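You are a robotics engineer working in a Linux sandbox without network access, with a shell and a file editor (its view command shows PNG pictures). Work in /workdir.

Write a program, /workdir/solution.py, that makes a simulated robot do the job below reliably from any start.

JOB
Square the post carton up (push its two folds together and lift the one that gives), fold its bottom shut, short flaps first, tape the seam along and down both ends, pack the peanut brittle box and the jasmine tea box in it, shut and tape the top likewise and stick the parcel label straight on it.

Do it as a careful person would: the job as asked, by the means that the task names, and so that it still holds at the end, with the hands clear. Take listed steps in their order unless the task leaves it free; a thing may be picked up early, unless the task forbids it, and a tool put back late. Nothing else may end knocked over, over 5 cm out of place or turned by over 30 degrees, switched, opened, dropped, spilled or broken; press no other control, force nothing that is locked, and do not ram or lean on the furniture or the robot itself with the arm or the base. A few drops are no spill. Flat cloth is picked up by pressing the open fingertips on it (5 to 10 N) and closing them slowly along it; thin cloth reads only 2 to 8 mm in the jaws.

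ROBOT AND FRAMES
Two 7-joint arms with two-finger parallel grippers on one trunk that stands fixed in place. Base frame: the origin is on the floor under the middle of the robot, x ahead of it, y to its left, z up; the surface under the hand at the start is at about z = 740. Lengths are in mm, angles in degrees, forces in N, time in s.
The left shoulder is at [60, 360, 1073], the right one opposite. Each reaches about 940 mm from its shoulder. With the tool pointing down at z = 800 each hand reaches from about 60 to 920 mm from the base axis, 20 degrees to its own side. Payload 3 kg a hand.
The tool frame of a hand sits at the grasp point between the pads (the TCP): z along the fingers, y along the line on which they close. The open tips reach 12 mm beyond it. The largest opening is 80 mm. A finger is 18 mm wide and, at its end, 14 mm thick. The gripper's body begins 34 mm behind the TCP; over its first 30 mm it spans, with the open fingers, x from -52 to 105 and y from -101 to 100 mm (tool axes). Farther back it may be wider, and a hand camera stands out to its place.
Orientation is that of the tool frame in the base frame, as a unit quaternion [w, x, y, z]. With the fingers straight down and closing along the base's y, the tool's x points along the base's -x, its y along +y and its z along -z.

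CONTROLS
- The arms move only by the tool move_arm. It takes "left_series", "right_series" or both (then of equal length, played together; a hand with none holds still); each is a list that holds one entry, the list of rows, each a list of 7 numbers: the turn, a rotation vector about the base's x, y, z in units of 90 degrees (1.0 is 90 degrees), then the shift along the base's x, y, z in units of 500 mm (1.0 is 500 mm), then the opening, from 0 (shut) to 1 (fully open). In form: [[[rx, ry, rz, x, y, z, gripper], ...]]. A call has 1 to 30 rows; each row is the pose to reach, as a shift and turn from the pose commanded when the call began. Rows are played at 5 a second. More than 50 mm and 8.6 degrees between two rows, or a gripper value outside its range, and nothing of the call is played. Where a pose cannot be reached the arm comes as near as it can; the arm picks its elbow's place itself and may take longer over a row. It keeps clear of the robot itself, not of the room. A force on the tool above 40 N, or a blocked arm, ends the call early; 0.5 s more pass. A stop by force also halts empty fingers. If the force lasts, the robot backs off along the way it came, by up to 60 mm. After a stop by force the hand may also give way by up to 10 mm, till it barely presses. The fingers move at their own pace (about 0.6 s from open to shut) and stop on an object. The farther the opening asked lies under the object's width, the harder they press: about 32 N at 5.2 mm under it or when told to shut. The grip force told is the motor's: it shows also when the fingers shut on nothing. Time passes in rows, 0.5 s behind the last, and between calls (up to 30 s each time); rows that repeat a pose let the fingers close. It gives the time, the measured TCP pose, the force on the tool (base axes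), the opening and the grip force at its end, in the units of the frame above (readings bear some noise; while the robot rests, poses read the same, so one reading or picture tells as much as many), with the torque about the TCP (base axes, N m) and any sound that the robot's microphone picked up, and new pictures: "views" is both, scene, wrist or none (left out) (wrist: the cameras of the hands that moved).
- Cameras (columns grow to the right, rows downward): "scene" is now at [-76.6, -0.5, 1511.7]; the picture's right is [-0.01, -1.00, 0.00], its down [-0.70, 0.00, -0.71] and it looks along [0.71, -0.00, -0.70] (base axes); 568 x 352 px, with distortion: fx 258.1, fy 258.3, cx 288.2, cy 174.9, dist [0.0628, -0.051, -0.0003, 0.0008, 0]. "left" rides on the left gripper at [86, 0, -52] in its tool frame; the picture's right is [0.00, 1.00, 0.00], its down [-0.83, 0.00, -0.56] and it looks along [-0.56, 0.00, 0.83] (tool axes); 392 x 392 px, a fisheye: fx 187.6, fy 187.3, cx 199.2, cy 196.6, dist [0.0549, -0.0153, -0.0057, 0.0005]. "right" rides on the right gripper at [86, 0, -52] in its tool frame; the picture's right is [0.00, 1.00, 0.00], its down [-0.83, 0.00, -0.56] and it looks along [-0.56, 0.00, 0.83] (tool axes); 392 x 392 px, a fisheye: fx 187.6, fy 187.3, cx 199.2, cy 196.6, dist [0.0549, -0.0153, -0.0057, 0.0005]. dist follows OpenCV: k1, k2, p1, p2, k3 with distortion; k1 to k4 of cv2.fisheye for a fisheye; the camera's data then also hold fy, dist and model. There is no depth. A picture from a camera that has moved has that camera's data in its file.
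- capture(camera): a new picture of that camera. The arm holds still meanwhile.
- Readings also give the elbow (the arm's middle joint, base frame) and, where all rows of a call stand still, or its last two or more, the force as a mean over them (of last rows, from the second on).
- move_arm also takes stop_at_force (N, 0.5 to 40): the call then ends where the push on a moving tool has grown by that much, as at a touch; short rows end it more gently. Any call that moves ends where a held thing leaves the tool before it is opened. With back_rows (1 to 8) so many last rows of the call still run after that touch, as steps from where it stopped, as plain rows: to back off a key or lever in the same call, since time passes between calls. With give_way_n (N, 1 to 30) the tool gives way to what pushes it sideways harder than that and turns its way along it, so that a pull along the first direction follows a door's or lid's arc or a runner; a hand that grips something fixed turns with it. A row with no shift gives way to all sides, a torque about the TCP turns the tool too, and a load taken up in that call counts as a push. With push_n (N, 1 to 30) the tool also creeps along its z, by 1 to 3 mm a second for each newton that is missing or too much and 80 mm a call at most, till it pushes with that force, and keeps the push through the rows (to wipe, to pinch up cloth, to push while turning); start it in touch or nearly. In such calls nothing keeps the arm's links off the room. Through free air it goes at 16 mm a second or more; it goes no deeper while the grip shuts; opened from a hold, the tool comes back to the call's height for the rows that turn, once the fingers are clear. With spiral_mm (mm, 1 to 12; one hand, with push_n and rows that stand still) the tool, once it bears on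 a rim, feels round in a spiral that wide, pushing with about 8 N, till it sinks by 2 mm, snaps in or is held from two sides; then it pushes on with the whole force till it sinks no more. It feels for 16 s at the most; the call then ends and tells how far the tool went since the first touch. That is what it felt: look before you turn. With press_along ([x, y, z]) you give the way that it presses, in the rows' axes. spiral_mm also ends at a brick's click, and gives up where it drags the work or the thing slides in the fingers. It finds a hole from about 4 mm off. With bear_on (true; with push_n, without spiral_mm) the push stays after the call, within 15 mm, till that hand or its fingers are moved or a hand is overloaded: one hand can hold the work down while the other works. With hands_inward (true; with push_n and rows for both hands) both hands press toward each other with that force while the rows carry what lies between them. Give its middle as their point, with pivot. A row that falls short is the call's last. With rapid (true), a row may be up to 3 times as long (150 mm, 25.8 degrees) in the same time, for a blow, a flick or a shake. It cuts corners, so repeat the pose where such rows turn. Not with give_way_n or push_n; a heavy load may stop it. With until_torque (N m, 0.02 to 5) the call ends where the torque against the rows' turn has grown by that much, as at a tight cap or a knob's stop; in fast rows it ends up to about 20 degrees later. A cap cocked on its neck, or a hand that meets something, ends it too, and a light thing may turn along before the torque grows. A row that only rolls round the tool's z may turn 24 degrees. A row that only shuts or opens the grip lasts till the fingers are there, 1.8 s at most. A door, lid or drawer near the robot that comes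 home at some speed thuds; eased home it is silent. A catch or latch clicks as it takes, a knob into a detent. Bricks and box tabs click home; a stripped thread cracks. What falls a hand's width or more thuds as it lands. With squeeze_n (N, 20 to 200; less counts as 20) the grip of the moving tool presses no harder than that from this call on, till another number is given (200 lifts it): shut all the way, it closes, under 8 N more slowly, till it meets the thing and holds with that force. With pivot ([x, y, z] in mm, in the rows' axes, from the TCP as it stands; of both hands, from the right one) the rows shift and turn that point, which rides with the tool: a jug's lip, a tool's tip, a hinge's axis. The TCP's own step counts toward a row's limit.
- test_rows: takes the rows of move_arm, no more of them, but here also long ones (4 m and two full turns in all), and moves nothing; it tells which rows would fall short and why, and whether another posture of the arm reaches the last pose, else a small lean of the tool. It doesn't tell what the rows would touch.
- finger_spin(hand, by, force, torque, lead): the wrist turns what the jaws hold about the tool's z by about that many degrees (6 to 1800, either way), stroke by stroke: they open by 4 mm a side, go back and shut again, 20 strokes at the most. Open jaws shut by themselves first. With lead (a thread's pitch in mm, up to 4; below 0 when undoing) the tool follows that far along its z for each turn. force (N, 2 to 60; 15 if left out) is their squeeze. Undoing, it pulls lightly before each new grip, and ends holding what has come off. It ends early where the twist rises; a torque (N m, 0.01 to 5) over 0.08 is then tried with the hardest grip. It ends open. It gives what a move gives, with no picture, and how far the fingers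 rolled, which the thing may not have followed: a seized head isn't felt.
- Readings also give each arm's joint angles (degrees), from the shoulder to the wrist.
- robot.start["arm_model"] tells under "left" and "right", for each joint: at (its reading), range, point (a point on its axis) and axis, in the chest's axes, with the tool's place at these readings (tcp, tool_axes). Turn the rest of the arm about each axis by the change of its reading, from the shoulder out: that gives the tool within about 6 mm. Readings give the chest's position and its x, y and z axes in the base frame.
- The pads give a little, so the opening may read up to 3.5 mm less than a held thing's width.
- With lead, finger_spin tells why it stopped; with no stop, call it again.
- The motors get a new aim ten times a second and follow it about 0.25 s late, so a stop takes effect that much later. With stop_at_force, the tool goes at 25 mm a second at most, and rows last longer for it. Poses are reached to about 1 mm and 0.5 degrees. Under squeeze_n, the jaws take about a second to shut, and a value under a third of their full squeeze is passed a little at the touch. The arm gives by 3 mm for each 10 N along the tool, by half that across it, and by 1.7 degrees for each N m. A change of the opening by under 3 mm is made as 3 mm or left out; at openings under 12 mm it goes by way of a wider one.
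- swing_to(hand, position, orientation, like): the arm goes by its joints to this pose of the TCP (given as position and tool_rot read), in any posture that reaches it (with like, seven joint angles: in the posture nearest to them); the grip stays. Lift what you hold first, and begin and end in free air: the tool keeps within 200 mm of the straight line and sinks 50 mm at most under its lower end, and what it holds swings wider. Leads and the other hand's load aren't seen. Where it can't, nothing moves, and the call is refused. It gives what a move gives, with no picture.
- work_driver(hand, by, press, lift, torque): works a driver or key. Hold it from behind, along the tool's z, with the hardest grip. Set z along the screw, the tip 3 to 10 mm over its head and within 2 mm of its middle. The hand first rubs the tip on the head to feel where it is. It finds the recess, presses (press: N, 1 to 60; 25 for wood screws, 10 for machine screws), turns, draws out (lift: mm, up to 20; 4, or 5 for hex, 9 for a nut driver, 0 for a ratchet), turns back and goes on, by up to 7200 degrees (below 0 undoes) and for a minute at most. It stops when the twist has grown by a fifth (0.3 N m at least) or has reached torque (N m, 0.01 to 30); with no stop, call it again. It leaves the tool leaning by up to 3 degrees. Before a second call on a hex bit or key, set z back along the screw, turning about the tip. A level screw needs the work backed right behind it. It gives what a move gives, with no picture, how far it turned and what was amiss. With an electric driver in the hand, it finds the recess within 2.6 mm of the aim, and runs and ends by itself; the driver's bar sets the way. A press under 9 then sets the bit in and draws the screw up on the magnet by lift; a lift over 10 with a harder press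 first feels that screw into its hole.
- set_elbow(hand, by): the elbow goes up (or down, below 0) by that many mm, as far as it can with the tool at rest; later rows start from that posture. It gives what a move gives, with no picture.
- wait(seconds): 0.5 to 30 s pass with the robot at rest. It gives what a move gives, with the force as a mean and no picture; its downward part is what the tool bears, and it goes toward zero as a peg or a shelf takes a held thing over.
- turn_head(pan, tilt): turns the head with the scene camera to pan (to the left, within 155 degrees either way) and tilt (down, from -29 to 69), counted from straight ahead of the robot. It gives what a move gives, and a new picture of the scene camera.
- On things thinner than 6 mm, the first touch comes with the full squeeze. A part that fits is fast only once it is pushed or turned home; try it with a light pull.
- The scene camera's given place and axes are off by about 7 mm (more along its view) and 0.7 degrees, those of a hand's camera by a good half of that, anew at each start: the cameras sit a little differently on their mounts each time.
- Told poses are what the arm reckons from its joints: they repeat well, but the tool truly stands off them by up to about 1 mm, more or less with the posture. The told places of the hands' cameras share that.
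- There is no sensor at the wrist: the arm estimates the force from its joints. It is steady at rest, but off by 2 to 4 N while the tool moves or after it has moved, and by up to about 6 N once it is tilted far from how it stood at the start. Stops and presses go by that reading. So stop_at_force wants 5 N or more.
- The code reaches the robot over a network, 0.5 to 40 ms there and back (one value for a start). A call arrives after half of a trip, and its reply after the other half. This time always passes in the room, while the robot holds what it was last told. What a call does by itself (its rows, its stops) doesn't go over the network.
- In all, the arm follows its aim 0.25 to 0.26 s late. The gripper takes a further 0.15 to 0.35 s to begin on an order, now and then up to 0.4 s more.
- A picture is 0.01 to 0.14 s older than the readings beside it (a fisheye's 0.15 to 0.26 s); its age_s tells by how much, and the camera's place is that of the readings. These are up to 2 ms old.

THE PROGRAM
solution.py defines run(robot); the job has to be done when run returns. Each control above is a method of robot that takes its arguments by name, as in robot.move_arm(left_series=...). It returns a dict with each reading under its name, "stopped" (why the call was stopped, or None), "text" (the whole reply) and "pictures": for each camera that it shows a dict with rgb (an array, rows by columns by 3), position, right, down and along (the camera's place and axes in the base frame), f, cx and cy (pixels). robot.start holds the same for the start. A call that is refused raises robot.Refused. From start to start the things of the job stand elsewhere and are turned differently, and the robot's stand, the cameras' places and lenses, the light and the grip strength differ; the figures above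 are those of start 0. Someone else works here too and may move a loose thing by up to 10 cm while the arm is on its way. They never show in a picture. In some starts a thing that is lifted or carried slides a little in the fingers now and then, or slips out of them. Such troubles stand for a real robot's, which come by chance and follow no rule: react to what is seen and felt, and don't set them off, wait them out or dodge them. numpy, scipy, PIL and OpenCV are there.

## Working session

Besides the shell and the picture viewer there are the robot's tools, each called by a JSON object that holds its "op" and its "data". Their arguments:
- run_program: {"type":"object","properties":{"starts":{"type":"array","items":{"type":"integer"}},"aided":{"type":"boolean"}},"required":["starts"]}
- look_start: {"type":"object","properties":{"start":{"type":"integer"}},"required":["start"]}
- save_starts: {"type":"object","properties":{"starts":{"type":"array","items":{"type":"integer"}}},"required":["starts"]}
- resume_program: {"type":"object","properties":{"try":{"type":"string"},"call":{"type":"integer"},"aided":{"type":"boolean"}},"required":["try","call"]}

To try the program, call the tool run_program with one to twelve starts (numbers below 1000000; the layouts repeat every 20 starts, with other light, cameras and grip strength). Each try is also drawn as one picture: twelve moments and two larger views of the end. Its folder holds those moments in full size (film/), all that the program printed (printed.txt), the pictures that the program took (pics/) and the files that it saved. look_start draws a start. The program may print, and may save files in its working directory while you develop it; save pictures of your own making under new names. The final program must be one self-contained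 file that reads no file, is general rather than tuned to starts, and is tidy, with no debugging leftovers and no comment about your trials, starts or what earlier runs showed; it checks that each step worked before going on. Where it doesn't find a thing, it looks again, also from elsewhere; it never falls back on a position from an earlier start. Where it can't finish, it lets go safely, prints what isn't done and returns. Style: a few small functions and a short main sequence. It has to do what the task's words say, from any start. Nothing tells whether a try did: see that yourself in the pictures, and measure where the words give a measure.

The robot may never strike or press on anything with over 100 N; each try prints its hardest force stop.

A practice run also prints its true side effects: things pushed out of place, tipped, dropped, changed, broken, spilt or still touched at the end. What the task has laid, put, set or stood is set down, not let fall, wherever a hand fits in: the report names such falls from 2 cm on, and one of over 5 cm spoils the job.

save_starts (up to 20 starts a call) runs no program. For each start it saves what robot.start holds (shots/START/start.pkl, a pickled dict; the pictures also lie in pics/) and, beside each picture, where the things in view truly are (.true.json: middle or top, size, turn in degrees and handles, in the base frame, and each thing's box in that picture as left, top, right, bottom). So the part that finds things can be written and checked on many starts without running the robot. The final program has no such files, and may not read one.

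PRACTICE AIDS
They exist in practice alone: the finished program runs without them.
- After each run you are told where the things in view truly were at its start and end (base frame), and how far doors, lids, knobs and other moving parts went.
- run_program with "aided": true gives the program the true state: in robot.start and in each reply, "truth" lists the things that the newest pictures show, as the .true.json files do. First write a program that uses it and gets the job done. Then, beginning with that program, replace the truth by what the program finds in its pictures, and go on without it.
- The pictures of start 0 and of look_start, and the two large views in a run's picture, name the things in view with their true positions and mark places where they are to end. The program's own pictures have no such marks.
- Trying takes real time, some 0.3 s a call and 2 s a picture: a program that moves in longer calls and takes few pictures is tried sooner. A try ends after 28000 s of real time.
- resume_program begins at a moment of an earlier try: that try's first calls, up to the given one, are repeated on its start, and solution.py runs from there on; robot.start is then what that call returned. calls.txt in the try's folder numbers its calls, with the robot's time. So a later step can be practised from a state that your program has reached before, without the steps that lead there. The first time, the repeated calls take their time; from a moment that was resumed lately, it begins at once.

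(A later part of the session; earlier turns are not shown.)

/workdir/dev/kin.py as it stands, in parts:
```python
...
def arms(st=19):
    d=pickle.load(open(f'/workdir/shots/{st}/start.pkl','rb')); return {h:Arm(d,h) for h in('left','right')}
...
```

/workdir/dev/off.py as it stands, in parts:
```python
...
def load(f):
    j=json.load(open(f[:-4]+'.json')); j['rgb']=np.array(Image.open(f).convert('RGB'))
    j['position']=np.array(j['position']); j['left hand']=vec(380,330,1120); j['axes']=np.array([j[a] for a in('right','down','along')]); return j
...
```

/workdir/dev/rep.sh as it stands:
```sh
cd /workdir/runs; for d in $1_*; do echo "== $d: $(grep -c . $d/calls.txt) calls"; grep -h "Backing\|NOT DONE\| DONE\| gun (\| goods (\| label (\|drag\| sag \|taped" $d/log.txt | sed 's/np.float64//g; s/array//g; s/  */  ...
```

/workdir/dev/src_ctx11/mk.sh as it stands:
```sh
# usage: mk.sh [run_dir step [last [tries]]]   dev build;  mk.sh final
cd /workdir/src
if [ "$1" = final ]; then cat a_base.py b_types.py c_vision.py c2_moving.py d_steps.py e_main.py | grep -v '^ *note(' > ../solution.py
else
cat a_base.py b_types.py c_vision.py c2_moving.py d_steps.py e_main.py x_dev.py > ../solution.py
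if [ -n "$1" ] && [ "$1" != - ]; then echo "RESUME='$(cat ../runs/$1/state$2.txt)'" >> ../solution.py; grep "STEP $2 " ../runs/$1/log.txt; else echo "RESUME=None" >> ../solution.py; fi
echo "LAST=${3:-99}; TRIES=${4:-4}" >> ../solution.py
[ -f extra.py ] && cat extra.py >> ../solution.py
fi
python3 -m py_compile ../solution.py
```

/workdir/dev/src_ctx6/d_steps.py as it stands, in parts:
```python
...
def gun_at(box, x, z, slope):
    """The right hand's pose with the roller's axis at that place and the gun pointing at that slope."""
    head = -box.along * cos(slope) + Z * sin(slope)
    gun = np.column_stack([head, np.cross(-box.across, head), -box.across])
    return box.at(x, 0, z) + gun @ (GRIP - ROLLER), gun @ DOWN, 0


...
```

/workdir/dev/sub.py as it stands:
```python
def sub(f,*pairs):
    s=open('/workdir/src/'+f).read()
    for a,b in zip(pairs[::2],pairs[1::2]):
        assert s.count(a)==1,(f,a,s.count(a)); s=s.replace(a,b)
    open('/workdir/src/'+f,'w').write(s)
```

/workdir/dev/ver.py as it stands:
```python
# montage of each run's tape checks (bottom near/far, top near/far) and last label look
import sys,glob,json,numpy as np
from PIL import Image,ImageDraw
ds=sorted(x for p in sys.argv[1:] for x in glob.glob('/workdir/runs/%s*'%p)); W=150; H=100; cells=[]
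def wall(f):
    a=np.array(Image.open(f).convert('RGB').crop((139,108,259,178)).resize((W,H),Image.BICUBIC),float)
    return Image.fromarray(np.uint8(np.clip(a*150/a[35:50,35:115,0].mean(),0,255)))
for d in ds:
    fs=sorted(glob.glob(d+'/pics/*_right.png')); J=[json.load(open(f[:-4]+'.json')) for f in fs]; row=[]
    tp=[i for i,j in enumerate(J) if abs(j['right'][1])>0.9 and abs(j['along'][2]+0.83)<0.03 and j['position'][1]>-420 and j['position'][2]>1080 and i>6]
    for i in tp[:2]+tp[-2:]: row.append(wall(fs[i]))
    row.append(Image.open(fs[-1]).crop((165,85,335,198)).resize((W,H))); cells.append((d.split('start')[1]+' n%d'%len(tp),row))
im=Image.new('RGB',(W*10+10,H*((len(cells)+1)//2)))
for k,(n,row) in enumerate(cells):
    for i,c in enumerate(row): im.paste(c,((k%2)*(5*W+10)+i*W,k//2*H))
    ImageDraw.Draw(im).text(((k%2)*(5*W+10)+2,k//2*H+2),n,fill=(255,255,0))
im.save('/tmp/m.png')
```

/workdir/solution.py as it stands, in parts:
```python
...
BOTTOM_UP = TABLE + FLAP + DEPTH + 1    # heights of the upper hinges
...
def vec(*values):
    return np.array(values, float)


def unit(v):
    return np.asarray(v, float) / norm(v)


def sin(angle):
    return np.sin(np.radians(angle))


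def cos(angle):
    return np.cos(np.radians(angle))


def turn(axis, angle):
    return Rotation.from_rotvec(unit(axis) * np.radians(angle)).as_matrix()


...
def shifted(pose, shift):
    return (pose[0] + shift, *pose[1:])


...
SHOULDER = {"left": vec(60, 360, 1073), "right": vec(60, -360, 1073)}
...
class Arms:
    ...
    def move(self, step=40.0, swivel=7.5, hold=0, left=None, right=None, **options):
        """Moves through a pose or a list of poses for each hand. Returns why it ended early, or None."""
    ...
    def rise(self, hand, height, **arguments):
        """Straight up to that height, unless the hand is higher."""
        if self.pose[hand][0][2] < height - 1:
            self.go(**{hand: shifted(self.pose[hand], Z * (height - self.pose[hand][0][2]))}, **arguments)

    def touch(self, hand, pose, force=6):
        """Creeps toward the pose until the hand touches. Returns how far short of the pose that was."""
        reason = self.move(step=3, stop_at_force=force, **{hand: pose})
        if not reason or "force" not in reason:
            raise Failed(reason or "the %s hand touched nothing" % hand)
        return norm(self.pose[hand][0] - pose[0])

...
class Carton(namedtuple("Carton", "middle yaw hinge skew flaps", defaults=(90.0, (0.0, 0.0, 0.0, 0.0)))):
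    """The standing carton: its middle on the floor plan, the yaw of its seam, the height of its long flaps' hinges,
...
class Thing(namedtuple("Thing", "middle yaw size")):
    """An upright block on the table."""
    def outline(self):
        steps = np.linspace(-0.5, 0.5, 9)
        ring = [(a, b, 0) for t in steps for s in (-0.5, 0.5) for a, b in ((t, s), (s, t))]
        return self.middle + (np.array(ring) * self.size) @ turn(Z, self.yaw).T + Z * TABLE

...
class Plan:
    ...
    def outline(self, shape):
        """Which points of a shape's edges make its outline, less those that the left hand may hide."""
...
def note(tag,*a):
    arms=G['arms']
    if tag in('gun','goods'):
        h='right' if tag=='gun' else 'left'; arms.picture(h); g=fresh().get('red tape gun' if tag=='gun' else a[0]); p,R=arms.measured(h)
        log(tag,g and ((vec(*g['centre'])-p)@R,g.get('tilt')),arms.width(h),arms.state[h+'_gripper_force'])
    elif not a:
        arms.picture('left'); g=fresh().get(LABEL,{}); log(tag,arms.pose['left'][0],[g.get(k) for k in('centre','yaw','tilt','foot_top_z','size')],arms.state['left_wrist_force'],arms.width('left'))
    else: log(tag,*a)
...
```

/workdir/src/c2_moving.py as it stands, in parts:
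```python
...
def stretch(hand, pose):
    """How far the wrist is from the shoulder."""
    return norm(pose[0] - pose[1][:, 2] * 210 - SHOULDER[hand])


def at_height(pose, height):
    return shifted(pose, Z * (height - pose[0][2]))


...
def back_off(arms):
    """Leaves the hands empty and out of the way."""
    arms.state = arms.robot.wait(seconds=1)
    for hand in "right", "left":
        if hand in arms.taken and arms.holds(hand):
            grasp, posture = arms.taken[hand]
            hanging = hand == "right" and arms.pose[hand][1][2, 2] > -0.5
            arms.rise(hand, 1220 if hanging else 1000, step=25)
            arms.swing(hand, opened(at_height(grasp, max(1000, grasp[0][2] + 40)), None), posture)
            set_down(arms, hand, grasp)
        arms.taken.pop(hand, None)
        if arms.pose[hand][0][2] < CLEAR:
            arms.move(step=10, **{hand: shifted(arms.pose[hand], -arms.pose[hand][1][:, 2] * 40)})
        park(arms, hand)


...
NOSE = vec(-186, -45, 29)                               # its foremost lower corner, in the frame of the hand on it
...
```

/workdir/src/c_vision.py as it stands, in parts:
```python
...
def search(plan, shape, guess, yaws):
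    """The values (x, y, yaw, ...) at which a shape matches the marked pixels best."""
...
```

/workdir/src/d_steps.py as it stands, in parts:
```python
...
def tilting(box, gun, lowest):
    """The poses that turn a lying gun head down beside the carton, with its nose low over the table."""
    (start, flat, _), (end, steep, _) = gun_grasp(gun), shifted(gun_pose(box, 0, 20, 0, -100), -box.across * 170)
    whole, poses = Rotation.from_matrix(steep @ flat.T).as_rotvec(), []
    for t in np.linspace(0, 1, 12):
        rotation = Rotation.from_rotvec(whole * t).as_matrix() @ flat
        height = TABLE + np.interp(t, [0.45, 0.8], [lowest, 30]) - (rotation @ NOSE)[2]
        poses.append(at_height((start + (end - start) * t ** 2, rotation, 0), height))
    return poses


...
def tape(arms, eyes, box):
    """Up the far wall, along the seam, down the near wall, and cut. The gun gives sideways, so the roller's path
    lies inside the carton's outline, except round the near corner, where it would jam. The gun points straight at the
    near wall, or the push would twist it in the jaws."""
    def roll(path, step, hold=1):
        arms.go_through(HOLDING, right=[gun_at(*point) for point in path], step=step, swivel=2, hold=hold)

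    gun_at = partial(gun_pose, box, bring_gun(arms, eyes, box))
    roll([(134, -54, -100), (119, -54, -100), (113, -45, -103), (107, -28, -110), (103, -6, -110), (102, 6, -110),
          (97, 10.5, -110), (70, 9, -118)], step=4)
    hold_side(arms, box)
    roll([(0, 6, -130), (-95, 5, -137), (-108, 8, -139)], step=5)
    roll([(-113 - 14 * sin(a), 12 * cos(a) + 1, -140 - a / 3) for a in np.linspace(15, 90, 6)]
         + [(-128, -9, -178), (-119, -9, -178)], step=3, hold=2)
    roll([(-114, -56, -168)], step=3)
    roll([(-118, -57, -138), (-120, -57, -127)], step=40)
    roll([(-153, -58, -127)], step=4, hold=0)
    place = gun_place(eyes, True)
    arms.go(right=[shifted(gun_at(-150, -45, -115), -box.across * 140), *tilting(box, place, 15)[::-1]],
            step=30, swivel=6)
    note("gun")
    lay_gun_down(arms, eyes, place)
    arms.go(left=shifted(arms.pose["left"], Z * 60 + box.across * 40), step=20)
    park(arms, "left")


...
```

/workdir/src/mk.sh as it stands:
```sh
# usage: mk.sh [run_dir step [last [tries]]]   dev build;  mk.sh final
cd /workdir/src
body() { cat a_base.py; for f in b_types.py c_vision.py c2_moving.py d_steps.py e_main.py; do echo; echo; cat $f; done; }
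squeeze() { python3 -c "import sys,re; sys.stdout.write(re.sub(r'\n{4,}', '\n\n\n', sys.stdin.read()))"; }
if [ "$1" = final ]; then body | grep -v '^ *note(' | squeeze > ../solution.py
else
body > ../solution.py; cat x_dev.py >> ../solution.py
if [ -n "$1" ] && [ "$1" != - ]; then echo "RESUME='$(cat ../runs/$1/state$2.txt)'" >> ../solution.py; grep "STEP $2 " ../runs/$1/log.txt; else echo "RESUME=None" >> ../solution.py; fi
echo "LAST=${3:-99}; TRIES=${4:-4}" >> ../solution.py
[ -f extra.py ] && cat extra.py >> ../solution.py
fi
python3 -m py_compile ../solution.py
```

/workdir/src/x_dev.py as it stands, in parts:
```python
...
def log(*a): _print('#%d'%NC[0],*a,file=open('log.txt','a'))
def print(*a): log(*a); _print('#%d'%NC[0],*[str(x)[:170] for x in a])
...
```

```bash
cd /workdir; sed -n 1,6p runs/123_start160/joints.txt | sed 's/L \[[^]]*\]//' | cut -c1-170; python3 - <<'E'
import glob,re
for d in sorted(glob.glob('/workdir/runs/121*')+glob.glob('/workdir/runs/103*')):
    m=0
    for l in open(d+'/joints.txt'):
        r=re.search(r' R \[([^]]*)\] \[([^]]*)\]',l); j=[int(x) for x in r[1].split(',')]
        if j[3]>m: m,best=j[3],(j,r[2])
    w=[l for l in open(d+'/log.txt') if ' work ' in l]
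    print(d[-12:],m,best,re.findall(r'-?\d+\.\d*',w[0]) if w else '')
E
```

```text
184 move_arm  [597, -178, 933] F[-2, -1, 22] w79.9 R [-36, -8, 9, 167, 60, 102, -59] [292, -266, 985] F[-3, 0, -4] w22.0  
185 move_arm  [597, -178, 933] F[-1, -1, 22] w79.9 R [-36, 0, 8, 167, 58, 96, -76] [278, -267, 946] F[-3, -1, -5] w22.0  
186 move_arm  [597, -178, 933] F[-1, -1, 21] w79.9 R [-36, 0, 8, 166, 58, 96, -75] [283, -267, 946] F[-5, 0, -5] w22.0 stopped in row 4 (right hand): the force on the too
189 move_arm  [597, -178, 933] F[-1, -1, 22] w79.9 R [-36, 0, 8, 166, 58, 96, -76] [283, -266, 947] F[-5, -1, -5] w22.0  
190 move_arm  [597, -178, 933] F[-1, -1, 21] w79.9 R [-35, 1, 9, 165, 59, 96, -73] [286, -265, 941] F[-8, 0, -5] w22.0  
191 move_arm  [597, -178, 933] F[-1, -1, 21] w79.9 R [-35, 4, 9, 164, 59, 95, -71] [290, -266, 935] F[-11, 0, -4] w22.0  
103_start129 169 ([-3, -10, 26, 169, 15, 10, 85], '401, -246, 877') ['565.', '-240.', '0.', '9.5', '535.', '-220.', '0.', '13.0']
103_start140 165 ([-27, -12, 2, 165, 64, 102, -46], '317, -260, 1012') ['595.', '-240.', '0.', '7.0', '595.', '-240.', '0.', '7.0']
103_start141 168 ([-29, -15, 7, 168, 65, 103, -47], '301, -244, 1012') ['575.', '-220.', '0.', '8.25', '545.', '-230.', '0.', '12.0']
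103_start142 167 ([-27, -13, 3, 167, 65, 102, -46], '313, -254, 1012') ['595.', '-240.', '0.', '7.0', '595.', '-240.', '0.', '7.0']
103_start143 167 ([-26, -13, 1, 167, 64, 102, -47], '313, -257, 1012') ['595.', '-240.', '0.', '7.0', '595.', '-240.', '0.', '7.0']
103_start144 165 ([-27, -12, 3, 165, 64, 102, -46], '315, -255, 1012') ['595.', '-240.', '0.', '7.0', '595.', '-240.', '0.', '7.0']
103_start145 158 ([-4, -15, 22, 158, 8, 27, 94], '460, -251, 951') ['595.', '-240.', '0.', '7.0', '595.', '-240.', '0.', '7.0']
103_start146 167 ([-26, -13, 2, 167, 65, 102, -46], '314, -254, 1012') ['595.', '-240.', '0.', '7.0', '595.', '-240.', '0.', '7.0']
103_start147 165 ([-29, -12, 3, 165, 62, 103, -47], '311, -264, 1013') ['595.', '-240.', '0.', '7.0', '595.', '-240.', '0.', '7.0']
103_start148 169 ([-29, -53, 45, 169, 63, 56, 94], '376, -275, 984') ['595.', '-240.', '0.', '7.0', '595.', '-240.', '0.', '7.0']
103_start150 169 ([-26, -16, 2, 169, 66, 101, -46], '307, -247, 1012') ['595.', '-240.', '0.', '7.0', '595.', '-240.', '0.', '7.0']
/103_start29 171 ([-32, -18, 4, 171, 61, 104, -48], '282, -260, 1012') ['565.', '-240.', '0.', '9.5', '535.', '-220.', '0.', '13.0']
121_start151 163 ([-39, -11, 17, 163, 67, 104, -47], '330, -253, 1012') ['605.', '-240.', '0.', '7.0', '605.', '-240.', '0.', '7.0']
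121_start152 166 ([-30, -13, 6, 166, 65, 102, -47], '315, -254, 1012') ['595.', '-240.', '0.', '7.0', '595.', '-240.', '0.', '7.0']
121_start153 169 ([-28, -15, 4, 169, 66, 102, -47], '303, -248, 1012') ['595.', '-240.', '0.', '7.0', '595.', '-240.', '0.', '7.0']
121_start154 166 ([-36, -13, 11, 166, 62, 105, -48], '306, -260, 1012') ['595.', '-240.', '0.', '7.0', '595.', '-240.', '0.', '7.0']
121_start155 168 ([-35, -15, 11, 168, 66, 104, -47], '308, -250, 1012') ['595.', '-240.', '0.', '7.0', '595.', '-240.', '0.', '7.0']
121_start156 162 ([-36, -10, 11, 162, 62, 105, -47], '323, -269, 1014') ['605.', '-240.', '0.', '7.0', '605.', '-240.', '0.', '7.0']
121_start157 160 ([-4, -18, 22, 160, 9, 27, 95], '448, -249, 951') ['595.', '-240.', '0.', '7.0', '595.', '-240.', '0.', '7.0']
121_start158 167 ([-34, -14, 11, 167, 67, 103, -47], '312, -248, 1012') ['595.', '-240.', '0.', '7.0', '595.', '-240.', '0.', '7.0']
121_start159 166 ([-33, -13, 7, 166, 62, 104, -48], '306, -264, 1012') ['595.', '-240.', '0.', '7.0', '595.', '-240.', '0.', '7.0']
121_start160 165 ([-36, -12, 10, 165, 63, 105, -48], '311, -264, 1013') ['595.', '-240.', '0.', '7.0', '595.', '-240.', '0.', '7.0']
121_start161 171 ([-35, -18, 13, 171, 67, 105, -48], '286, -237, 1012') ['575.', '-220.', '0.', '8.25', '545.', '-230.', '0.', '12.0']
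121_start162 165 ([-31, -11, 7, 165, 64, 103, -47], '316, -255, 1012') ['595.', '-240.', '0.', '7.0', '595.', '-240.', '0.', '7.0']
```

```bash
cd /workdir; grep -h "see gun" runs/121_start157/log.txt | head -6; for d in runs/121* runs/103* runs/100* runs/099*; do grep -h "see gun" $d/log.txt 2>/dev/null| head -1 | sed 's/.*\] [01]\.[0-9]* //' ; done | tr '\n' ' '; python3 - <<'E'
import glob,json
for d in sorted(glob.glob('/workdir/shots/*'),key=lambda d:int(d.split('/')[-1]))[:24]:
    f=glob.glob(d+'/pics/*scene.true.json')
    if f:
        T=json.load(open(f[0])); T=T if isinstance(T,list) else T.get('things',T)
        print(d.split('/')[-1],[(t.get('centre'),t.get('yaw')) for t in T if 'gun' in t['name']],end='; ')
E
```

```text
#34   see gun radi [ 729.1 -688.3   13. ] 0.73 
#38   see gun fish [ 727.7 -693.2   11.9] 0.88 [ 725. -693.   12.]
#141   see gun fish [ 727.3 -692.9   12. ] 0.87 [ 725. -693.   12.]
#222   see gun fish [ 727.5 -693.7   12. ] 0.88 [ 725. -693.   12.]
  [ 614. -665.   27.] [ 601. -686.   10.]    [ 529. -521.    5.]    [ 601. -636.   10.] [ 499. -435.   -6.]   [ 601. -636.   10.]  [ 538. -517.   21.]     [ 613. -559.    0.] [ 499. -435.   -6.] 0 [([716.0, -524.0, 769.0], 5.0)]; 1 [([641.0, -651.0, 769.0], -6.0)]; 2 [([601.0, -636.0, 769.0], 10.0)]; 3 []; 4 [([538.0, -517.0, 769.0], 21.0)]; 5 [([703.0, -572.0, 769.0], 6.0)]; 6 []; 7 [([705.0, -451.0, 769.0], 7.0)]; 8 [([729.0, -556.0, 769.0], -2.0)]; 9 [([499.0, -435.0, 769.0], -6.0)]; 10 [([613.0, -559.0, 769.0], 0.0)]; 11 []; 12 [([682.0, -541.0, 769.0], 23.0)]; 13 [([614.0, -665.0, 769.0], 27.0)]; 14 []; 15 []; 16 [([701.0, -586.0, 769.0], 10.0)]; 17 []; 18 [([529.0, -521.0, 769.0], 5.0)]; 19 [([651.0, -636.0, 769.0], 10.0)]; 
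```

```bash
cd /workdir/dev; python3 - <<'E'
from sub import sub
sub('d_steps.py','''        poses.append(at_height((start + (end - start) * t ** 2, rotation, 0), height))
''','''        poses.append(within_reach("right", at_height((start + (end - start) * t ** 2, rotation, 0), height)))
''',
'''    """Up the far wall, along the seam, down the near wall, and cut. The gun gives sideways, so the roller's path
    lies inside the carton's outline, except round the near corner, where it would jam. The gun points straight at the
    near wall, or the push would twist it in the jaws."""''',
'''    """Up the far wall, along the seam, down the near wall, and cut. The gun gives sideways, the more the weaker the
    jaws are, so the roller's path lies inside the carton's outline. It goes wide round the near corner, where it would
    jam, and feels for the near wall. The gun points straight at that wall, or the push would twist it in the jaws."""''',
'''    roll([(134, -54, -100), (119, -54, -100), (113, -45, -103), (107, -28, -110), (103, -6, -110), (102, 6, -110),
          (97, 10.5, -110), (70, 9, -118)], step=4)
''','''    deepest = np.interp(arms.state["right_gripper_force"], [22, 36], [102, 112])
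    upward = (134, -54, -100), (119, -54, -100), (113, -45, -103), (107, -28, -110), (103, -6, -110), (102, 6, -110)
    roll([(max(x, deepest), z, slope) for x, z, slope in upward] + [(97, 10.5, -110), (70, 9, -118)], step=4)
''',
'''    roll([(0, 6, -130), (-95, 5, -137), (-108, 8, -139)], step=5)
    roll([(-113 - 14 * sin(a), 12 * cos(a) + 1, -140 - a / 3) for a in np.linspace(15, 90, 6)]
         + [(-128, -9, -178), (-119, -9, -178)], step=3, hold=2)
    roll([(-114, -56, -168)], step=3)
    roll([(-118, -57, -138), (-120, -57, -127)], step=40)
    roll([(-153, -58, -127)], step=4, hold=0)
''','''    roll([(0, 6, -130), (-95, 5, -137), (-110, 8, -139), (-124, 12, -148), (-135, 4, -165), (-138, -9, -178)], step=5)
    wall = -105 - arms.touch("right", gun_at(-105, -9, -178))
    note("wall", wall)
    roll([(wall + 5, -9, -178), (wall + 9, -56, -168)], step=3)
    roll([(wall + 5, -57, -138), (wall + 3, -57, -127)], step=40)
    roll([(wall - 30, -58, -127)], step=4, hold=0)
''')
sub('c2_moving.py','''def at_height(pose, height):''','''def within_reach(hand, pose):
    """The pose, drawn toward the shoulder at its height if it is too far for the arm."""
    return shifted(pose, unit((SHOULDER[hand] - pose[0]) * (1, 1, 0)) * max(0, stretch(hand, pose) - 745))


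def at_height(pose, height):''',
'''            hanging = hand == "right" and arms.pose[hand][1][2, 2] > -0.5
            arms.rise(hand, 1220 if hanging else 1000, step=25)
''','''            hanging = hand == "right" and arms.pose[hand][1][2, 2] > -0.5
            height = max(arms.pose[hand][0][2], 1220 if hanging else 1000)
            arms.move(step=25, **{hand: within_reach(hand, at_height(arms.pose[hand], height))})
''')
E
cd ../src; sh mk.sh; cd ..; python3 - <<'E'
from solution import *
box=Carton(vec(595,-240,0),7,BOTTOM_UP)
for g in (725,-693,12),(614,-665,27),(716,-524,5),(538,-517,21):
    gun=Thing(vec(g[0],g[1],0),g[2],0); print(g)
    for p in tilting(box,gun,1):
        print('   ',p[0].round(),round(stretch('right',p)),((p[0]+p[1]@NOSE-box.middle)@turn(Z,7)).round())
E
```

```text
#0 (725, -693, 12)
#0     [ 696. -716.  770.] 735 [ 232. -514.  741.]
#0     [ 681. -706.  793.] 745 [ 210. -516.  741.]
#0     [ 659. -687.  817.] 745 [ 178. -506.  741.]
#0     [ 641. -666.  841.] 745 [ 147. -490.  741.]
#0     [ 627. -644.  863.] 745 [ 118. -469.  741.]
#0     [ 618. -622.  884.] 745 [  93. -443.  741.]
#0     [ 617. -598.  909.] 746 [  72. -413.  749.]
#0     [ 622. -572.  931.] 746 [  58. -378.  756.]
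#0     [ 636. -543.  949.] 746 [  52. -336.  764.]
#0     [ 657. -508.  961.] 745 [  55. -287.  770.]
#0     [ 648. -460.  963.] 708 [  32. -218.  770.]
#0     [ 638. -406.  961.] 665 [  11. -141.  770.]
#0 (614, -665, 27)
#0     [ 592. -695.  770.] 636 [ 132. -430.  741.]
#0     [ 593. -693.  792.] 665 [ 129. -447.  741.]
#0     [ 594. -686.  815.] 692 [ 123. -456.  741.]
#0     [ 596. -674.  838.] 716 [ 114. -456.  741.]
#0     [ 598. -657.  860.] 734 [ 102. -448.  741.]
#0     [ 601. -635.  881.] 745 [  87. -430.  741.]
#0     [ 601. -607.  906.] 745 [  68. -402.  749.]
#0     [ 609. -577.  929.] 745 [  55. -368.  756.]
#0     [ 617. -542.  948.] 736 [  42. -324.  764.]
#0     [ 623. -502.  961.] 717 [  28. -271.  770.]
#0     [ 630. -456.  963.] 693 [  18. -210.  770.]
#0     [ 638. -406.  961.] 665 [  11. -141.  770.]
#0 (716, -524, 5)
#0     [ 685. -544.  770.] 658 [ 236. -364.  741.]
#0     [ 684. -543.  794.] 682 [ 227. -375.  741.]
#0     [ 683. -539.  818.] 704 [ 213. -380.  741.]
#0     [ 681. -534.  842.] 722 [ 196. -378.  741.]
#0     [ 678. -526.  864.] 736 [ 176. -370.  741.]
#0     [ 675. -515.  885.] 745 [ 154. -355.  741.]
#0     [ 669. -502.  910.] 745 [ 128. -333.  749.]
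#0     [ 666. -488.  931.] 743 [ 106. -306.  756.]
#0     [ 660. -471.  949.] 732 [  81. -272.  764.]
#0     [ 654. -452.  961.] 715 [  56. -233.  770.]
#0     [ 646. -430.  963.] 692 [  33. -189.  770.]
#0     [ 638. -406.  961.] 665 [  11. -141.  770.]
#0 (538, -517, 21)
#0     [ 513. -545.  770.] 498 [  73. -291.  741.]
#0     [ 514. -544.  792.] 526 [  69. -307.  741.]
#0     [ 517. -540.  816.] 555 [  62. -318.  741.]
#0     [ 523. -534.  839.] 583 [  54. -324.  741.]
#0     [ 530. -526.  861.] 609 [  45. -322.  741.]
#0     [ 539. -516.  882.] 631 [  35. -315.  741.]
#0     [ 550. -503.  907.] 648 [  25. -301.  749.]
#0     [ 564. -489.  930.] 660 [  17. -280.  756.]
#0     [ 579. -471.  948.] 667 [  10. -253.  764.]
#0     [ 597. -452.  961.] 670 [   6. -221.  770.]
#0     [ 617. -430.  963.] 669 [   6. -183.  770.]
#0     [ 638. -406.  961.] 665 [  11. -141.  770.]
```

{"op": "run_program", "data": {"starts": [157,160,145,29,162,161,163,164], "aided": true}}

```text
start 157: the program ran to its end; ended at 1185 s after 601 calls; force stops 0; side effects: none; picture: runs/124_start157/film.png
truly, at the start (base frame, mm): peanut brittle box middle [529.0, -88.0, 758.0], turned -25.0 degrees; post carton inside top [523.0, -316.0, 818.0], turned -92.0 degrees; jasmine tea box middle [524.0, 17.0, 760.0], turned -83.0 degrees; parcel label middle [662.0, 17.0, 815.0], turned -69.0 degrees; post carton back bottom flap middle [473.0, -464.0, 751.0], turned to 0.0 degrees (shut 90.0, open 0.0); post carton front bottom flap middle [479.0, -314.0, 742.0], turned to 0.0 degrees (shut 90.0, open 0.0); post carton left bottom flap middle [484.0, -279.0, 748.0], turned to 0.0 degrees (shut 90.0, open 0.0); post carton back wall middle [562.0, -467.0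, 751.0], turned to 178.0 degrees (shut 90.0, open 0.0); post carton left wall middle [569.0, -283.0, 748.0], turned to 2.0 degrees (shut 90.0, open 0.0); post carton back top flap middle [651.0, -471.0, 751.0], turned to 0.0 degrees (shut 90.0, open 0.0); post carton front top flap middle [657.0, -321.0, 742.0], turned to 0.0 degrees (shut 90.0, open 0.0); post carton left top flap middle [654.0, -286.0, 748.0], turned to 0.0 degrees (shut 90.0, open 0.0); label feeder middle [686.0, 26.0, 777.0], turned -69.0 degrees
truly, at the end (base frame, mm): post carton middle [616.0, -317.0, 792.0], turned -173.0 degrees; parcel label middle [603.0, -213.0, 845.0], turned -83.0 degrees; post carton right top flap middle [533.0, -250.0, 839.0], turned to 89.8 degrees (shut 90.0, open 0.0)
truly, parts that move: post carton back bottom flap turns from 90 (shut) to 0 (open) degrees: 0 at the start, -2.1 to 90.3 on the way, 90 at the end; post carton front bottom flap turns from 90 (shut) to 0 (open) degrees: 0 at the start, -1.5 to 90.3 on the way, 90 at the end; post carton left bottom flap turns from 90 (shut) to 0 (open) degrees: 0 at the start, 0 to 119.3 on the way, 89.7 at the end; post carton back wall turns from 90 (shut) to 0 (open) degrees: 178 at the start, 47 to 178 on the way, 90.2 at the end; post carton left wall turns from 90 (shut) to 0 (open) degrees: 2 at the start, 2 to 133 on the way, 89.8 at the end; post carton back top flap turns from 90 (shut) to 0 (open) degrees: 0 at the start, -60.7 to 90.3 on the way, 90.1 at the end; post carton front top flap turns from 90 (shut) to 0 (open) degrees: 0 at the start, -62.3 to 90.3 on the way, 90.1 at the end; post carton left top flap turns from 90 (shut) to 0 (open) degrees: 0 at the start, -0.1 to 122.5 on the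 way, 89.8 at the end
#65 Backing off: the jasmine tea box is not between the fingers
#601 DONE 1185.3

start 160: the program ran to its end; ended at 1163 s after 583 calls; force stops 0; side effects: none; picture: runs/124_start160/film.png
truly, at the start (base frame, mm): peanut brittle box middle [680.0, 133.0, 758.0], turned 58.0 degrees; post carton inside top [662.0, -85.0, 818.0], turned -101.0 degrees; jasmine tea box middle [794.0, 287.0, 760.0], turned 18.0 degrees; parcel label middle [789.0, 157.0, 815.0], turned -81.0 degrees; post carton back bottom flap middle [591.0, -224.0, 751.0], turned to 0.0 degrees (shut 90.0, open 0.0); post carton back wall middle [678.0, -240.0, 751.0], turned to 178.0 degrees (shut 90.0, open 0.0); post carton front bottom flap middle [618.0, -76.0, 742.0], turned to 0.0 degrees (shut 90.0, open 0.0); post carton left bottom flap middle [629.0, -43.0, 748.0], turned to 0.0 degrees (shut 90.0, open 0.0); post carton left wall middle [712.0, -58.0, 748.0], turned to 2.0 degrees (shut 90.0, open 0.0); post carton back top flap middle [766.0, -256.0, 751.0], turned to 0.0 degrees (shut 90.0, open 0.0); label feeder middle [815.0, 161.0, 777.0], turned -81.0 degrees; post carton left top flap middle [796.0, -74.0, 748.0], turned to 0.0 degrees (shut 90.0, open 0.0)
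truly, at the end (base frame, mm): post carton middle [619.0, -311.0, 792.0], turned -173.0 degrees; parcel label middle [609.0, -205.0, 845.0], turned -82.0 degrees; post carton right top flap middle [536.0, -244.0, 839.0], turned to 89.8 degrees (shut 90.0, open 0.0)
truly, parts that move: post carton back bottom flap turns from 90 (shut) to 0 (open) degrees: 0 at the start, -2.1 to 90.3 on the way, 90 at the end; post carton back wall turns from 90 (shut) to 0 (open) degrees: 178 at the start, 47.1 to 178 on the way, 90.2 at the end; post carton front bottom flap turns from 90 (shut) to 0 (open) degrees: 0 at the start, -1.5 to 90.3 on the way, 90 at the end; post carton left bottom flap turns from 90 (shut) to 0 (open) degrees: 0 at the start, 0 to 123.9 on the way, 89.7 at the end; post carton left wall turns from 90 (shut) to 0 (open) degrees: 2 at the start, 2 to 132.9 on the way, 89.8 at the end; post carton back top flap turns from 90 (shut) to 0 (open) degrees: 0 at the start, -61.7 to 90.3 on the way, 90.1 at the end; post carton left top flap turns from 90 (shut) to 0 (open) degrees: 0 at the start, 0 to 122.4 on the way, 89.8 at the end; post carton front top flap turns from 90 (shut) to 0 (open) degrees: 0 at the start, -61.6 to 90.3 on the way, 90.1 at the end
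#583 DONE 1163.3

start 145: the program ran to its end; ended at 1155 s after 579 calls; force stops 0; side effects: none; picture: runs/124_start145/film.png
truly, at the start (base frame, mm): peanut brittle box middle [559.0, 74.0, 758.0], turned 162.0 degrees; post carton inside top [613.0, -98.0, 818.0], turned -98.0 degrees; jasmine tea box middle [543.0, 230.0, 760.0], turned -156.0 degrees; parcel label middle [752.0, 164.0, 815.0], turned -112.0 degrees; post carton back bottom flap middle [549.0, -241.0, 751.0], turned to 0.0 degrees (shut 90.0, open 0.0); post carton back wall middle [638.0, -253.0, 751.0], turned to 178.0 degrees (shut 90.0, open 0.0); post carton front bottom flap middle [569.0, -92.0, 742.0], turned to 0.0 degrees (shut 90.0, open 0.0); post carton back top flap middle [726.0, -264.0, 751.0], turned to 0.0 degrees (shut 90.0, open 0.0); post carton left bottom flap middle [578.0, -58.0, 748.0], turned to 0.0 degrees (shut 90.0, open 0.0); post carton left wall middle [662.0, -69.0, 748.0], turned to 2.0 degrees (shut 90.0, open 0.0); post carton front top flap middle [745.0, -116.0, 742.0], turned to 0.0 degrees (shut 90.0, open 0.0); post carton left top flap middle [746.0, -81.0, 748.0], turned to 0.0 degrees (shut 90.0, open 0.0); label feeder middle [776.0, 154.0, 777.0], turned -112.0 degrees
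truly, at the end (base frame, mm): post carton middle [608.0, -315.0, 792.0], turned -173.0 degrees; parcel label middle [595.0, -213.0, 845.0], turned -83.0 degrees; post carton right top flap middle [526.0, -247.0, 839.0], turned to 89.8 degrees (shut 90.0, open 0.0)
truly, parts that move: post carton back bottom flap turns from 90 (shut) to 0 (open) degrees: 0 at the start, -2.1 to 90.3 on the way, 90 at the end; post carton back wall turns from 90 (shut) to 0 (open) degrees: 178 at the start, 46.8 to 178 on the way, 90.2 at the end; post carton front bottom flap turns from 90 (shut) to 0 (open) degrees: 0 at the start, -1.5 to 90.3 on the way, 90 at the end; post carton back top flap turns from 90 (shut) to 0 (open) degrees: 0 at the start, -60.8 to 90.3 on the way, 90.1 at the end; post carton left bottom flap turns from 90 (shut) to 0 (open) degrees: 0 at the start, 0 to 121.1 on the way, 89.7 at the end; post carton left wall turns from 90 (shut) to 0 (open) degrees: 2 at the start, 2 to 133.2 on the way, 89.8 at the end; post carton front top flap turns from 90 (shut) to 0 (open) degrees: 0 at the start, -63.2 to 90.3 on the way, 90.1 at the end; post carton left top flap turns from 90 (shut) to 0 (open) degrees: 0 at the start, -0.1 to 125.3 on the way, 89.8 at the end
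#277 Backing off: stopped in row 7 (left hand): the force on the tool changed by as much as was asked; the commanded pose now lies on the row's line, as far along as the tool got
#579 DONE 1155.5

start 29: the program ran to its end; ended at 1182 s after 621 calls; force stops 0; side effects: none; picture: runs/124_start29/film.png
truly, at the start (base frame, mm): post carton middle [569.0, -109.0, 742.0], turned -100.0 degrees; peanut brittle box middle [418.0, 150.0, 758.0], turned 177.0 degrees; post carton inside top [525.0, -101.0, 818.0], turned -100.0 degrees; jasmine tea box middle [503.0, 292.0, 760.0], turned -157.0 degrees; parcel label middle [584.0, 135.0, 815.0], turned -94.0 degrees; post carton back top flap middle [630.0, -273.0, 751.0], turned to 0.0 degrees (shut 90.0, open 0.0); post carton back wall middle [542.0, -257.0, 751.0], turned to 178.0 degrees (shut 90.0, open 0.0); post carton back bottom flap middle [455.0, -241.0, 751.0], turned to 0.0 degrees (shut 90.0, open 0.0); post carton front top flap middle [656.0, -125.0, 742.0], turned to 0.0 degrees (shut 90.0, open 0.0); leaflet middle [824.0, -150.0, 873.0], turned -92.0 degrees; post carton left top flap middle [659.0, -90.0, 748.0], turned to 0.0 degrees (shut 90.0, open 0.0); post carton left wall middle [575.0, -75.0, 748.0], turned to 2.0 degrees (shut 90.0, open 0.0); red tape gun middle [499.0, -435.0, 769.0], turned -6.0 degrees; post carton front bottom flap middle [482.0, -93.0, 742.0], turned to 0.0 degrees (shut 90.0, open 0.0); post carton left bottom flap middle [492.0, -59.0, 748.0], turned to 0.0 degrees (shut 90.0, open 0.0); label feeder middle [610.0, 133.0, 777.0], turned -94.0 degrees
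truly, at the end (base frame, mm): post carton middle [560.0, -292.0, 792.0], turned -168.0 degrees; parcel label middle [539.0, -188.0, 845.0], turned -78.0 degrees; red tape gun middle [500.0, -435.0, 769.0], turned -7.0 degrees; post carton right top flap middle [471.0, -233.0, 839.0], turned to 89.8 degrees (shut 90.0, open 0.0); post carton front top flap middle [552.0, -255.0, 843.0], turned to 90.1 degrees (shut 90.0, open 0.0)
truly, parts that move: post carton back top flap turns from 90 (shut) to 0 (open) degrees: 0 at the start, -61.6 to 90.3 on the way, 90.2 at the end; post carton back wall turns from 90 (shut) to 0 (open) degrees: 178 at the start, 47 to 178 on the way, 90.2 at the end; post carton back bottom flap turns from 90 (shut) to 0 (open) degrees: 0 at the start, -2.1 to 90.3 on the way, 90 at the end; post carton front top flap turns from 90 (shut) to 0 (open) degrees: 0 at the start, -62.3 to 90.3 on the way, 90.1 at the end; post carton left top flap turns from 90 (shut) to 0 (open) degrees: 0 at the start, -0.1 to 122 on the way, 89.8 at the end; post carton left wall turns from 90 (shut) to 0 (open) degrees: 2 at the start, 2 to 133 on the way, 89.8 at the end; post carton front bottom flap turns from 90 (shut) to 0 (open) degrees: 0 at the start, -1.5 to 90.3 on the way, 90 at the end; post carton left bottom flap turns from 90 (shut) to 0 (open) degrees: 0 at the start, 0 to 120.7 on the way, 89.7 at the end
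#291 Backing off: stopped in row 4 (left hand): the held thing left the tool; the commanded pose is now the measured one
#315 Backing off: stopped in row 5 (left hand): the held thing left the tool; the commanded pose is now the measured one
#621 DONE 1182.2

start 162: the program ran to its end; ended at 1188 s after 610 calls; force stops 0; side effects: none; picture: runs/124_start162/film.png
truly, at the start (base frame, mm): post carton middle [592.0, -225.0, 742.0], turned -90.0 degrees; peanut brittle box middle [471.0, -29.0, 758.0], turned 86.0 degrees; post carton inside top [547.0, -225.0, 818.0], turned -90.0 degrees; jasmine tea box middle [509.0, 124.0, 760.0], turned -20.0 degrees; parcel label middle [667.0, 30.0, 815.0], turned -90.0 degrees; post carton back bottom flap middle [503.0, -375.0, 751.0], turned to 0.0 degrees (shut 90.0, open 0.0); post carton back wall middle [592.0, -375.0, 751.0], turned to 178.0 degrees (shut 90.0, open 0.0); post carton front bottom flap middle [503.0, -225.0, 742.0], turned to 0.0 degrees (shut 90.0, open 0.0); post carton left bottom flap middle [507.0, -190.0, 748.0], turned to 0.0 degrees (shut 90.0, open 0.0); post carton back top flap middle [681.0, -375.0, 751.0], turned to 0.0 degrees (shut 90.0, open 0.0); post carton left wall middle [592.0, -190.0, 748.0], turned to 2.0 degrees (shut 90.0, open 0.0); label feeder middle [693.0, 30.0, 777.0], turned -90.0 degrees; post carton front top flap middle [681.0, -225.0, 742.0], turned to 0.0 degrees (shut 90.0, open 0.0); post carton left top flap middle [677.0, -190.0, 748.0], turned to 0.0 degrees (shut 90.0, open 0.0); red tape gun middle [601.0, -636.0, 769.0], turned 10.0 degrees; leaflet middle [941.0, -300.0, 873.0], turned -90.0 degrees
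truly, at the end (base frame, mm): post carton middle [611.0, -315.0, 792.0], turned -173.0 degrees; parcel label middle [601.0, -210.0, 845.0], turned -83.0 degrees; red tape gun middle [602.0, -635.0, 769.0], turned 10.0 degrees; post carton right top flap middle [528.0, -248.0, 839.0], turned to 89.8 degrees (shut 90.0, open 0.0)
truly, parts that move: post carton back bottom flap turns from 90 (shut) to 0 (open) degrees: 0 at the start, -2.1 to 90.3 on the way, 90 at the end; post carton back wall turns from 90 (shut) to 0 (open) degrees: 178 at the start, 46.9 to 178 on the way, 90.2 at the end; post carton front bottom flap turns from 90 (shut) to 0 (open) degrees: 0 at the start, -1.5 to 90.3 on the way, 90 at the end; post carton left bottom flap turns from 90 (shut) to 0 (open) degrees: 0 at the start, 0 to 120.4 on the way, 89.7 at the end; post carton back top flap turns from 90 (shut) to 0 (open) degrees: 0 at the start, -61.1 to 90.3 on the way, 90.1 at the end; post carton left wall turns from 90 (shut) to 0 (open) degrees: 2 at the start, 2 to 133.1 on the way, 89.8 at the end; post carton front top flap turns from 90 (shut) to 0 (open) degrees: 0 at the start, -61.2 to 90.3 on the way, 90.1 at the end; post carton left top flap turns from 90 (shut) to 0 (open) degrees: 0 at the start, 0 to 124.8 on the way, 89.8 at the end
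#277 Backing off: stopped in row 6 (left hand): the force on the tool changed by as much as was asked; the commanded pose now lies on the row's line, as far along as the tool got
#318 Backing off: stopped in row 5 (left hand): the held thing left the tool; the commanded pose is now the measured one
#610 DONE 1187.8

start 161: the program ran to its end; ended at 1135 s after 566 calls; force stops 0; side effects: none; picture: runs/124_start161/film.png
truly, at the start (base frame, mm): post carton middle [507.0, -301.0, 742.0], turned -95.0 degrees; peanut brittle box middle [493.0, -20.0, 758.0], turned -157.0 degrees; post carton inside top [463.0, -298.0, 818.0], turned -95.0 degrees; jasmine tea box middle [443.0, 147.0, 760.0], turned -24.0 degrees; parcel label middle [639.0, 0.0, 815.0], turned -73.0 degrees; label feeder middle [664.0, 8.0, 777.0], turned -73.0 degrees; post carton back wall middle [495.0, -451.0, 751.0], turned to 178.0 degrees (shut 90.0, open 0.0); post carton back top flap middle [584.0, -458.0, 751.0], turned to 0.0 degrees (shut 90.0, open 0.0); post carton back bottom flap middle [407.0, -443.0, 751.0], turned to 0.0 degrees (shut 90.0, open 0.0); post carton front top flap middle [596.0, -308.0, 742.0], turned to 0.0 degrees (shut 90.0, open 0.0); post carton left wall middle [510.0, -266.0, 748.0], turned to 2.0 degrees (shut 90.0, open 0.0); post carton left top flap middle [595.0, -273.0, 748.0], turned to 0.0 degrees (shut 90.0, open 0.0); post carton front bottom flap middle [419.0, -294.0, 742.0], turned to 0.0 degrees (shut 90.0, open 0.0); post carton left bottom flap middle [426.0, -259.0, 748.0], turned to 0.0 degrees (shut 90.0, open 0.0); leaflet middle [825.0, -314.0, 873.0], turned -109.0 degrees; red tape gun middle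 [641.0, -651.0, 769.0], turned -6.0 degrees
truly, at the end (base frame, mm): post carton middle [567.0, -303.0, 792.0], turned -169.0 degrees; parcel label middle [546.0, -200.0, 845.0], turned -79.0 degrees; post carton right top flap middle [480.0, -241.0, 839.0], turned to 89.8 degrees (shut 90.0, open 0.0); post carton front top flap middle [559.0, -265.0, 843.0], turned to 90.1 degrees (shut 90.0, open 0.0)
truly, parts that move: post carton back wall turns from 90 (shut) to 0 (open) degrees: 178 at the start, 46.5 to 178 on the way, 90.2 at the end; post carton back top flap turns from 90 (shut) to 0 (open) degrees: 0 at the start, -59.7 to 90.3 on the way, 90.1 at the end; post carton back bottom flap turns from 90 (shut) to 0 (open) degrees: 0 at the start, -1.9 to 90.3 on the way, 90 at the end; post carton front top flap turns from 90 (shut) to 0 (open) degrees: 0 at the start, -62.6 to 90.3 on the way, 90.1 at the end; post carton left wall turns from 90 (shut) to 0 (open) degrees: 2 at the start, 2 to 133.5 on the way, 89.8 at the end; post carton left top flap turns from 90 (shut) to 0 (open) degrees: 0 at the start, 0 to 122 on the way, 89.8 at the end; post carton front bottom flap turns from 90 (shut) to 0 (open) degrees: 0 at the start, -1.5 to 90.3 on the way, 90 at the end; post carton left bottom flap turns from 90 (shut) to 0 (open) degrees: 0 at the start, 0 to 121 on the way, 89.7 at the end
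#566 DONE 1135.0

start 163: the program ran to its end; ended at 1102 s after 548 calls; force stops 0; side effects: none; picture: runs/124_start163/film.png
truly, at the start (base frame, mm): post carton middle [612.0, -150.0, 742.0], turned -78.0 degrees; peanut brittle box middle [528.0, 64.0, 758.0], turned -20.0 degrees; post carton inside top [568.0, -160.0, 818.0], turned -78.0 degrees; jasmine tea box middle [608.0, 281.0, 760.0], turned -131.0 degrees; parcel label middle [679.0, 101.0, 815.0], turned -113.0 degrees; post carton front bottom flap middle [525.0, -169.0, 742.0], turned to 0.0 degrees (shut 90.0, open 0.0); post carton back bottom flap middle [557.0, -316.0, 751.0], turned to 0.0 degrees (shut 90.0, open 0.0); post carton left bottom flap middle [521.0, -134.0, 748.0], turned to 0.0 degrees (shut 90.0, open 0.0); label feeder middle [703.0, 91.0, 777.0], turned -113.0 degrees; post carton back wall middle [644.0, -297.0, 751.0], turned to 178.0 degrees (shut 90.0, open 0.0); post carton left wall middle [604.0, -116.0, 748.0], turned to 2.0 degrees (shut 90.0, open 0.0); post carton front top flap middle [699.0, -131.0, 742.0], turned to 0.0 degrees (shut 90.0, open 0.0); post carton left top flap middle [687.0, -98.0, 748.0], turned to 0.0 degrees (shut 90.0, open 0.0); post carton back top flap middle [730.0, -278.0, 751.0], turned to 0.0 degrees (shut 90.0, open 0.0)
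truly, at the end (base frame, mm): post carton middle [608.0, -317.0, 792.0], turned -173.0 degrees; parcel label middle [595.0, -213.0, 845.0], turned -83.0 degrees; post carton right top flap middle [526.0, -249.0, 839.0], turned to 89.8 degrees (shut 90.0, open 0.0)
truly, parts that move: post carton front bottom flap turns from 90 (shut) to 0 (open) degrees: 0 at the start, -1.5 to 90.3 on the way, 90 at the end; post carton back bottom flap turns from 90 (shut) to 0 (open) degrees: 0 at the start, -2.1 to 90.3 on the way, 90 at the end; post carton left bottom flap turns from 90 (shut) to 0 (open) degrees: 0 at the start, 0 to 120.3 on the way, 89.7 at the end; post carton back wall turns from 90 (shut) to 0 (open) degrees: 178 at the start, 47.3 to 178 on the way, 90.2 at the end; post carton left wall turns from 90 (shut) to 0 (open) degrees: 2 at the start, 2 to 132.7 on the way, 89.8 at the end; post carton front top flap turns from 90 (shut) to 0 (open) degrees: 0 at the start, -62.4 to 90.3 on the way, 90.1 at the end; post carton left top flap turns from 90 (shut) to 0 (open) degrees: 0 at the start, 0 to 123 on the way, 89.8 at the end; post carton back top flap turns from 90 (shut) to 0 (open) degrees: 0 at the start, -61.8 to 90.3 on the way, 90.1 at the end
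#548 DONE 1102.4

start 164: the program ran to its end; ended at 1101 s after 546 calls; force stops 1, the hardest at 40 N; side effects: none; picture: runs/124_start164/film.png
truly, at the start (base frame, mm): post carton middle [548.0, -118.0, 742.0], turned -86.0 degrees; peanut brittle box middle [529.0, 107.0, 758.0], turned -19.0 degrees; post carton inside top [503.0, -120.0, 818.0], turned -86.0 degrees; jasmine tea box middle [497.0, 265.0, 760.0], turned 174.0 degrees; parcel label middle [656.0, 145.0, 815.0], turned -103.0 degrees; post carton back wall middle [557.0, -267.0, 751.0], turned to 178.0 degrees (shut 90.0, open 0.0); post carton back top flap middle [646.0, -262.0, 751.0], turned to 0.0 degrees (shut 90.0, open 0.0); post carton back bottom flap middle [469.0, -273.0, 751.0], turned to 0.0 degrees (shut 90.0, open 0.0); label feeder middle [682.0, 139.0, 777.0], turned -103.0 degrees; post carton front top flap middle [636.0, -112.0, 742.0], turned to 0.0 degrees (shut 90.0, open 0.0); post carton left wall middle [546.0, -83.0, 748.0], turned to 2.0 degrees (shut 90.0, open 0.0); post carton front bottom flap middle [459.0, -123.0, 742.0], turned to 0.0 degrees (shut 90.0, open 0.0); post carton left top flap middle [630.0, -77.0, 748.0], turned to 0.0 degrees (shut 90.0, open 0.0); post carton left bottom flap middle [461.0, -88.0, 748.0], turned to 0.0 degrees (shut 90.0, open 0.0); red tape gun middle [538.0, -517.0, 769.0], turned 21.0 degrees; leaflet middle [906.0, -162.0, 873.0], turned -88.0 degrees
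truly, at the end (base frame, mm): post carton middle [614.0, -315.0, 792.0], turned -173.0 degrees; parcel label middle [599.0, -210.0, 845.0], turned -83.0 degrees; red tape gun middle [538.0, -519.0, 769.0], turned 21.0 degrees; post carton right top flap middle [531.0, -248.0, 839.0], turned to 89.8 degrees (shut 90.0, open 0.0)
truly, parts that move: post carton back wall turns from 90 (shut) to 0 (open) degrees: 178 at the start, 47 to 178 on the way, 90.2 at the end; post carton back top flap turns from 90 (shut) to 0 (open) degrees: 0 at the start, -60.9 to 90.3 on the way, 90.1 at the end; post carton back bottom flap turns from 90 (shut) to 0 (open) degrees: 0 at the start, -2.1 to 90.3 on the way, 90 at the end; post carton front top flap turns from 90 (shut) to 0 (open) degrees: 0 at the start, -62.2 to 90.3 on the way, 90 at the end; post carton left wall turns from 90 (shut) to 0 (open) degrees: 2 at the start, 2 to 133 on the way, 89.8 at the end; post carton front bottom flap turns from 90 (shut) to 0 (open) degrees: 0 at the start, -1.5 to 90.3 on the way, 90 at the end; post carton left top flap turns from 90 (shut) to 0 (open) degrees: 0 at the start, -0.1 to 124.1 on the way, 89.8 at the end; post carton left bottom flap turns from 90 (shut) to 0 (open) degrees: 0 at the start, 0 to 121.9 on the way, 89.7 at the end
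#546 DONE 1101.5
```

```bash
cd /workdir; for d in runs/124*; do echo "== $d"; grep -h " wall \|taped\| sag " $d/log.txt | sed 's/np.float64//g; s/\(\.[0-9][0-9]\)[0-9]*/\1/g' | awk '{ if ($2=="taped") print $2,$3,"..",$(NF-3),$(NF-2),$(NF-1),$NF; else if ($2=="sag") print $2,$4; else print $2,$3}' | tr '\n' ';'; grep -h " gun (" $d/log.txt | head -1 | awk '{print " grip",$NF}'; done; grep -h "limit" runs/124*/joints.txt | cut -c1-250; python3 dev/ver.py 124
```

```text
== runs/124_start145
sag 0.77;wall -126.96;taped -1 .. 2.02, 2.42, 2.09, 2.18];taped 1 .. 2.24, 1.56, 1.64, 1.56];sag 1.99;wall -127.89;taped -1 .. 2.05, 1.84, 1.68, 1.56];taped 1 .. 2.15, 1.81, 1.71, 1.69]; grip 20.3
== runs/124_start157
sag 0.60;wall -126.07;taped -1 .. 1.98, 2.24, 2.15, 2.17];taped 1 .. 2.24, 1.66, 1.54, 1.76];sag 1.22;wall -124.50;taped -1 .. 2.12, 1.61, 1.52, 1.43];taped 1 .. 2.2, 1.76, 1.62, 1.62]; grip 32.2
== runs/124_start160
sag 0.13;wall -126.12;taped -1 .. 2.02, 1.86, 1.78, 1.77];taped 1 .. 2.15, 1.82, 1.6, 1.75];sag 0.25;wall -124.50;taped -1 .. 2.02, 1.49, 1.43, 1.34];taped 1 .. 2.11, 1.8, 1.64, 1.59]; grip 42.1
== runs/124_start161
sag -0.56;wall -126.27;taped -1 .. 2.38, 1.91, 1.94, 2.01];taped 1 .. 2.19, 1.54, 1.55, 1.89];sag -0.28;wall -124.96;taped -1 .. 2.3, 1.85, 1.76, 1.63];taped 1 .. 2.38, 1.51, 1.48, 1.46]; grip 21.0
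== runs/124_start162
sag 0.21;wall -124.73;taped -1 .. 2.16, 1.72, 1.59, 1.7];taped 1 .. 2.05, 1.59, 1.61, 1.62];sag 0.67;wall -125.13;taped -1 .. 2.12, 1.67, 1.58, 1.5];taped 1 .. 2.07, 1.67, 1.56, 1.56]; grip 41.4
== runs/124_start163
sag -0.52;wall -125.08;taped -1 .. 2.22, 1.8, 1.74, 1.85];taped 1 .. 2.21, 1.7, 1.61, 1.79];sag 0.33;wall -124.67;taped -1 .. 2.21, 1.87, 1.73, 1.65];taped 1 .. 2.2, 1.82, 1.72, 1.55]; grip 36.1
== runs/124_start164
sag 0.0;wall -125.13;taped -1 .. 2.38, 1.68, 1.69, 1.83];taped 1 .. 2.17, 1.59, 1.6, 1.73];sag 1.77;wall -124.64;taped -1 .. 2.49, 1.8, 1.74, 1.66];taped 1 .. 2.09, 1.65, 1.56, 1.49]; grip 41.8
== runs/124_start29
sag 0.53;wall -125.19;taped -1 .. 2.44, 1.47, 1.4, 1.56];taped 1 .. 1.74, 1.6, 1.49, 1.55];sag 1.48;wall -125.57;taped -1 .. 2.21, 1.65, 1.59, 1.48];taped 1 .. 1.82, 1.58, 1.54, 1.49]; grip 21.3
```

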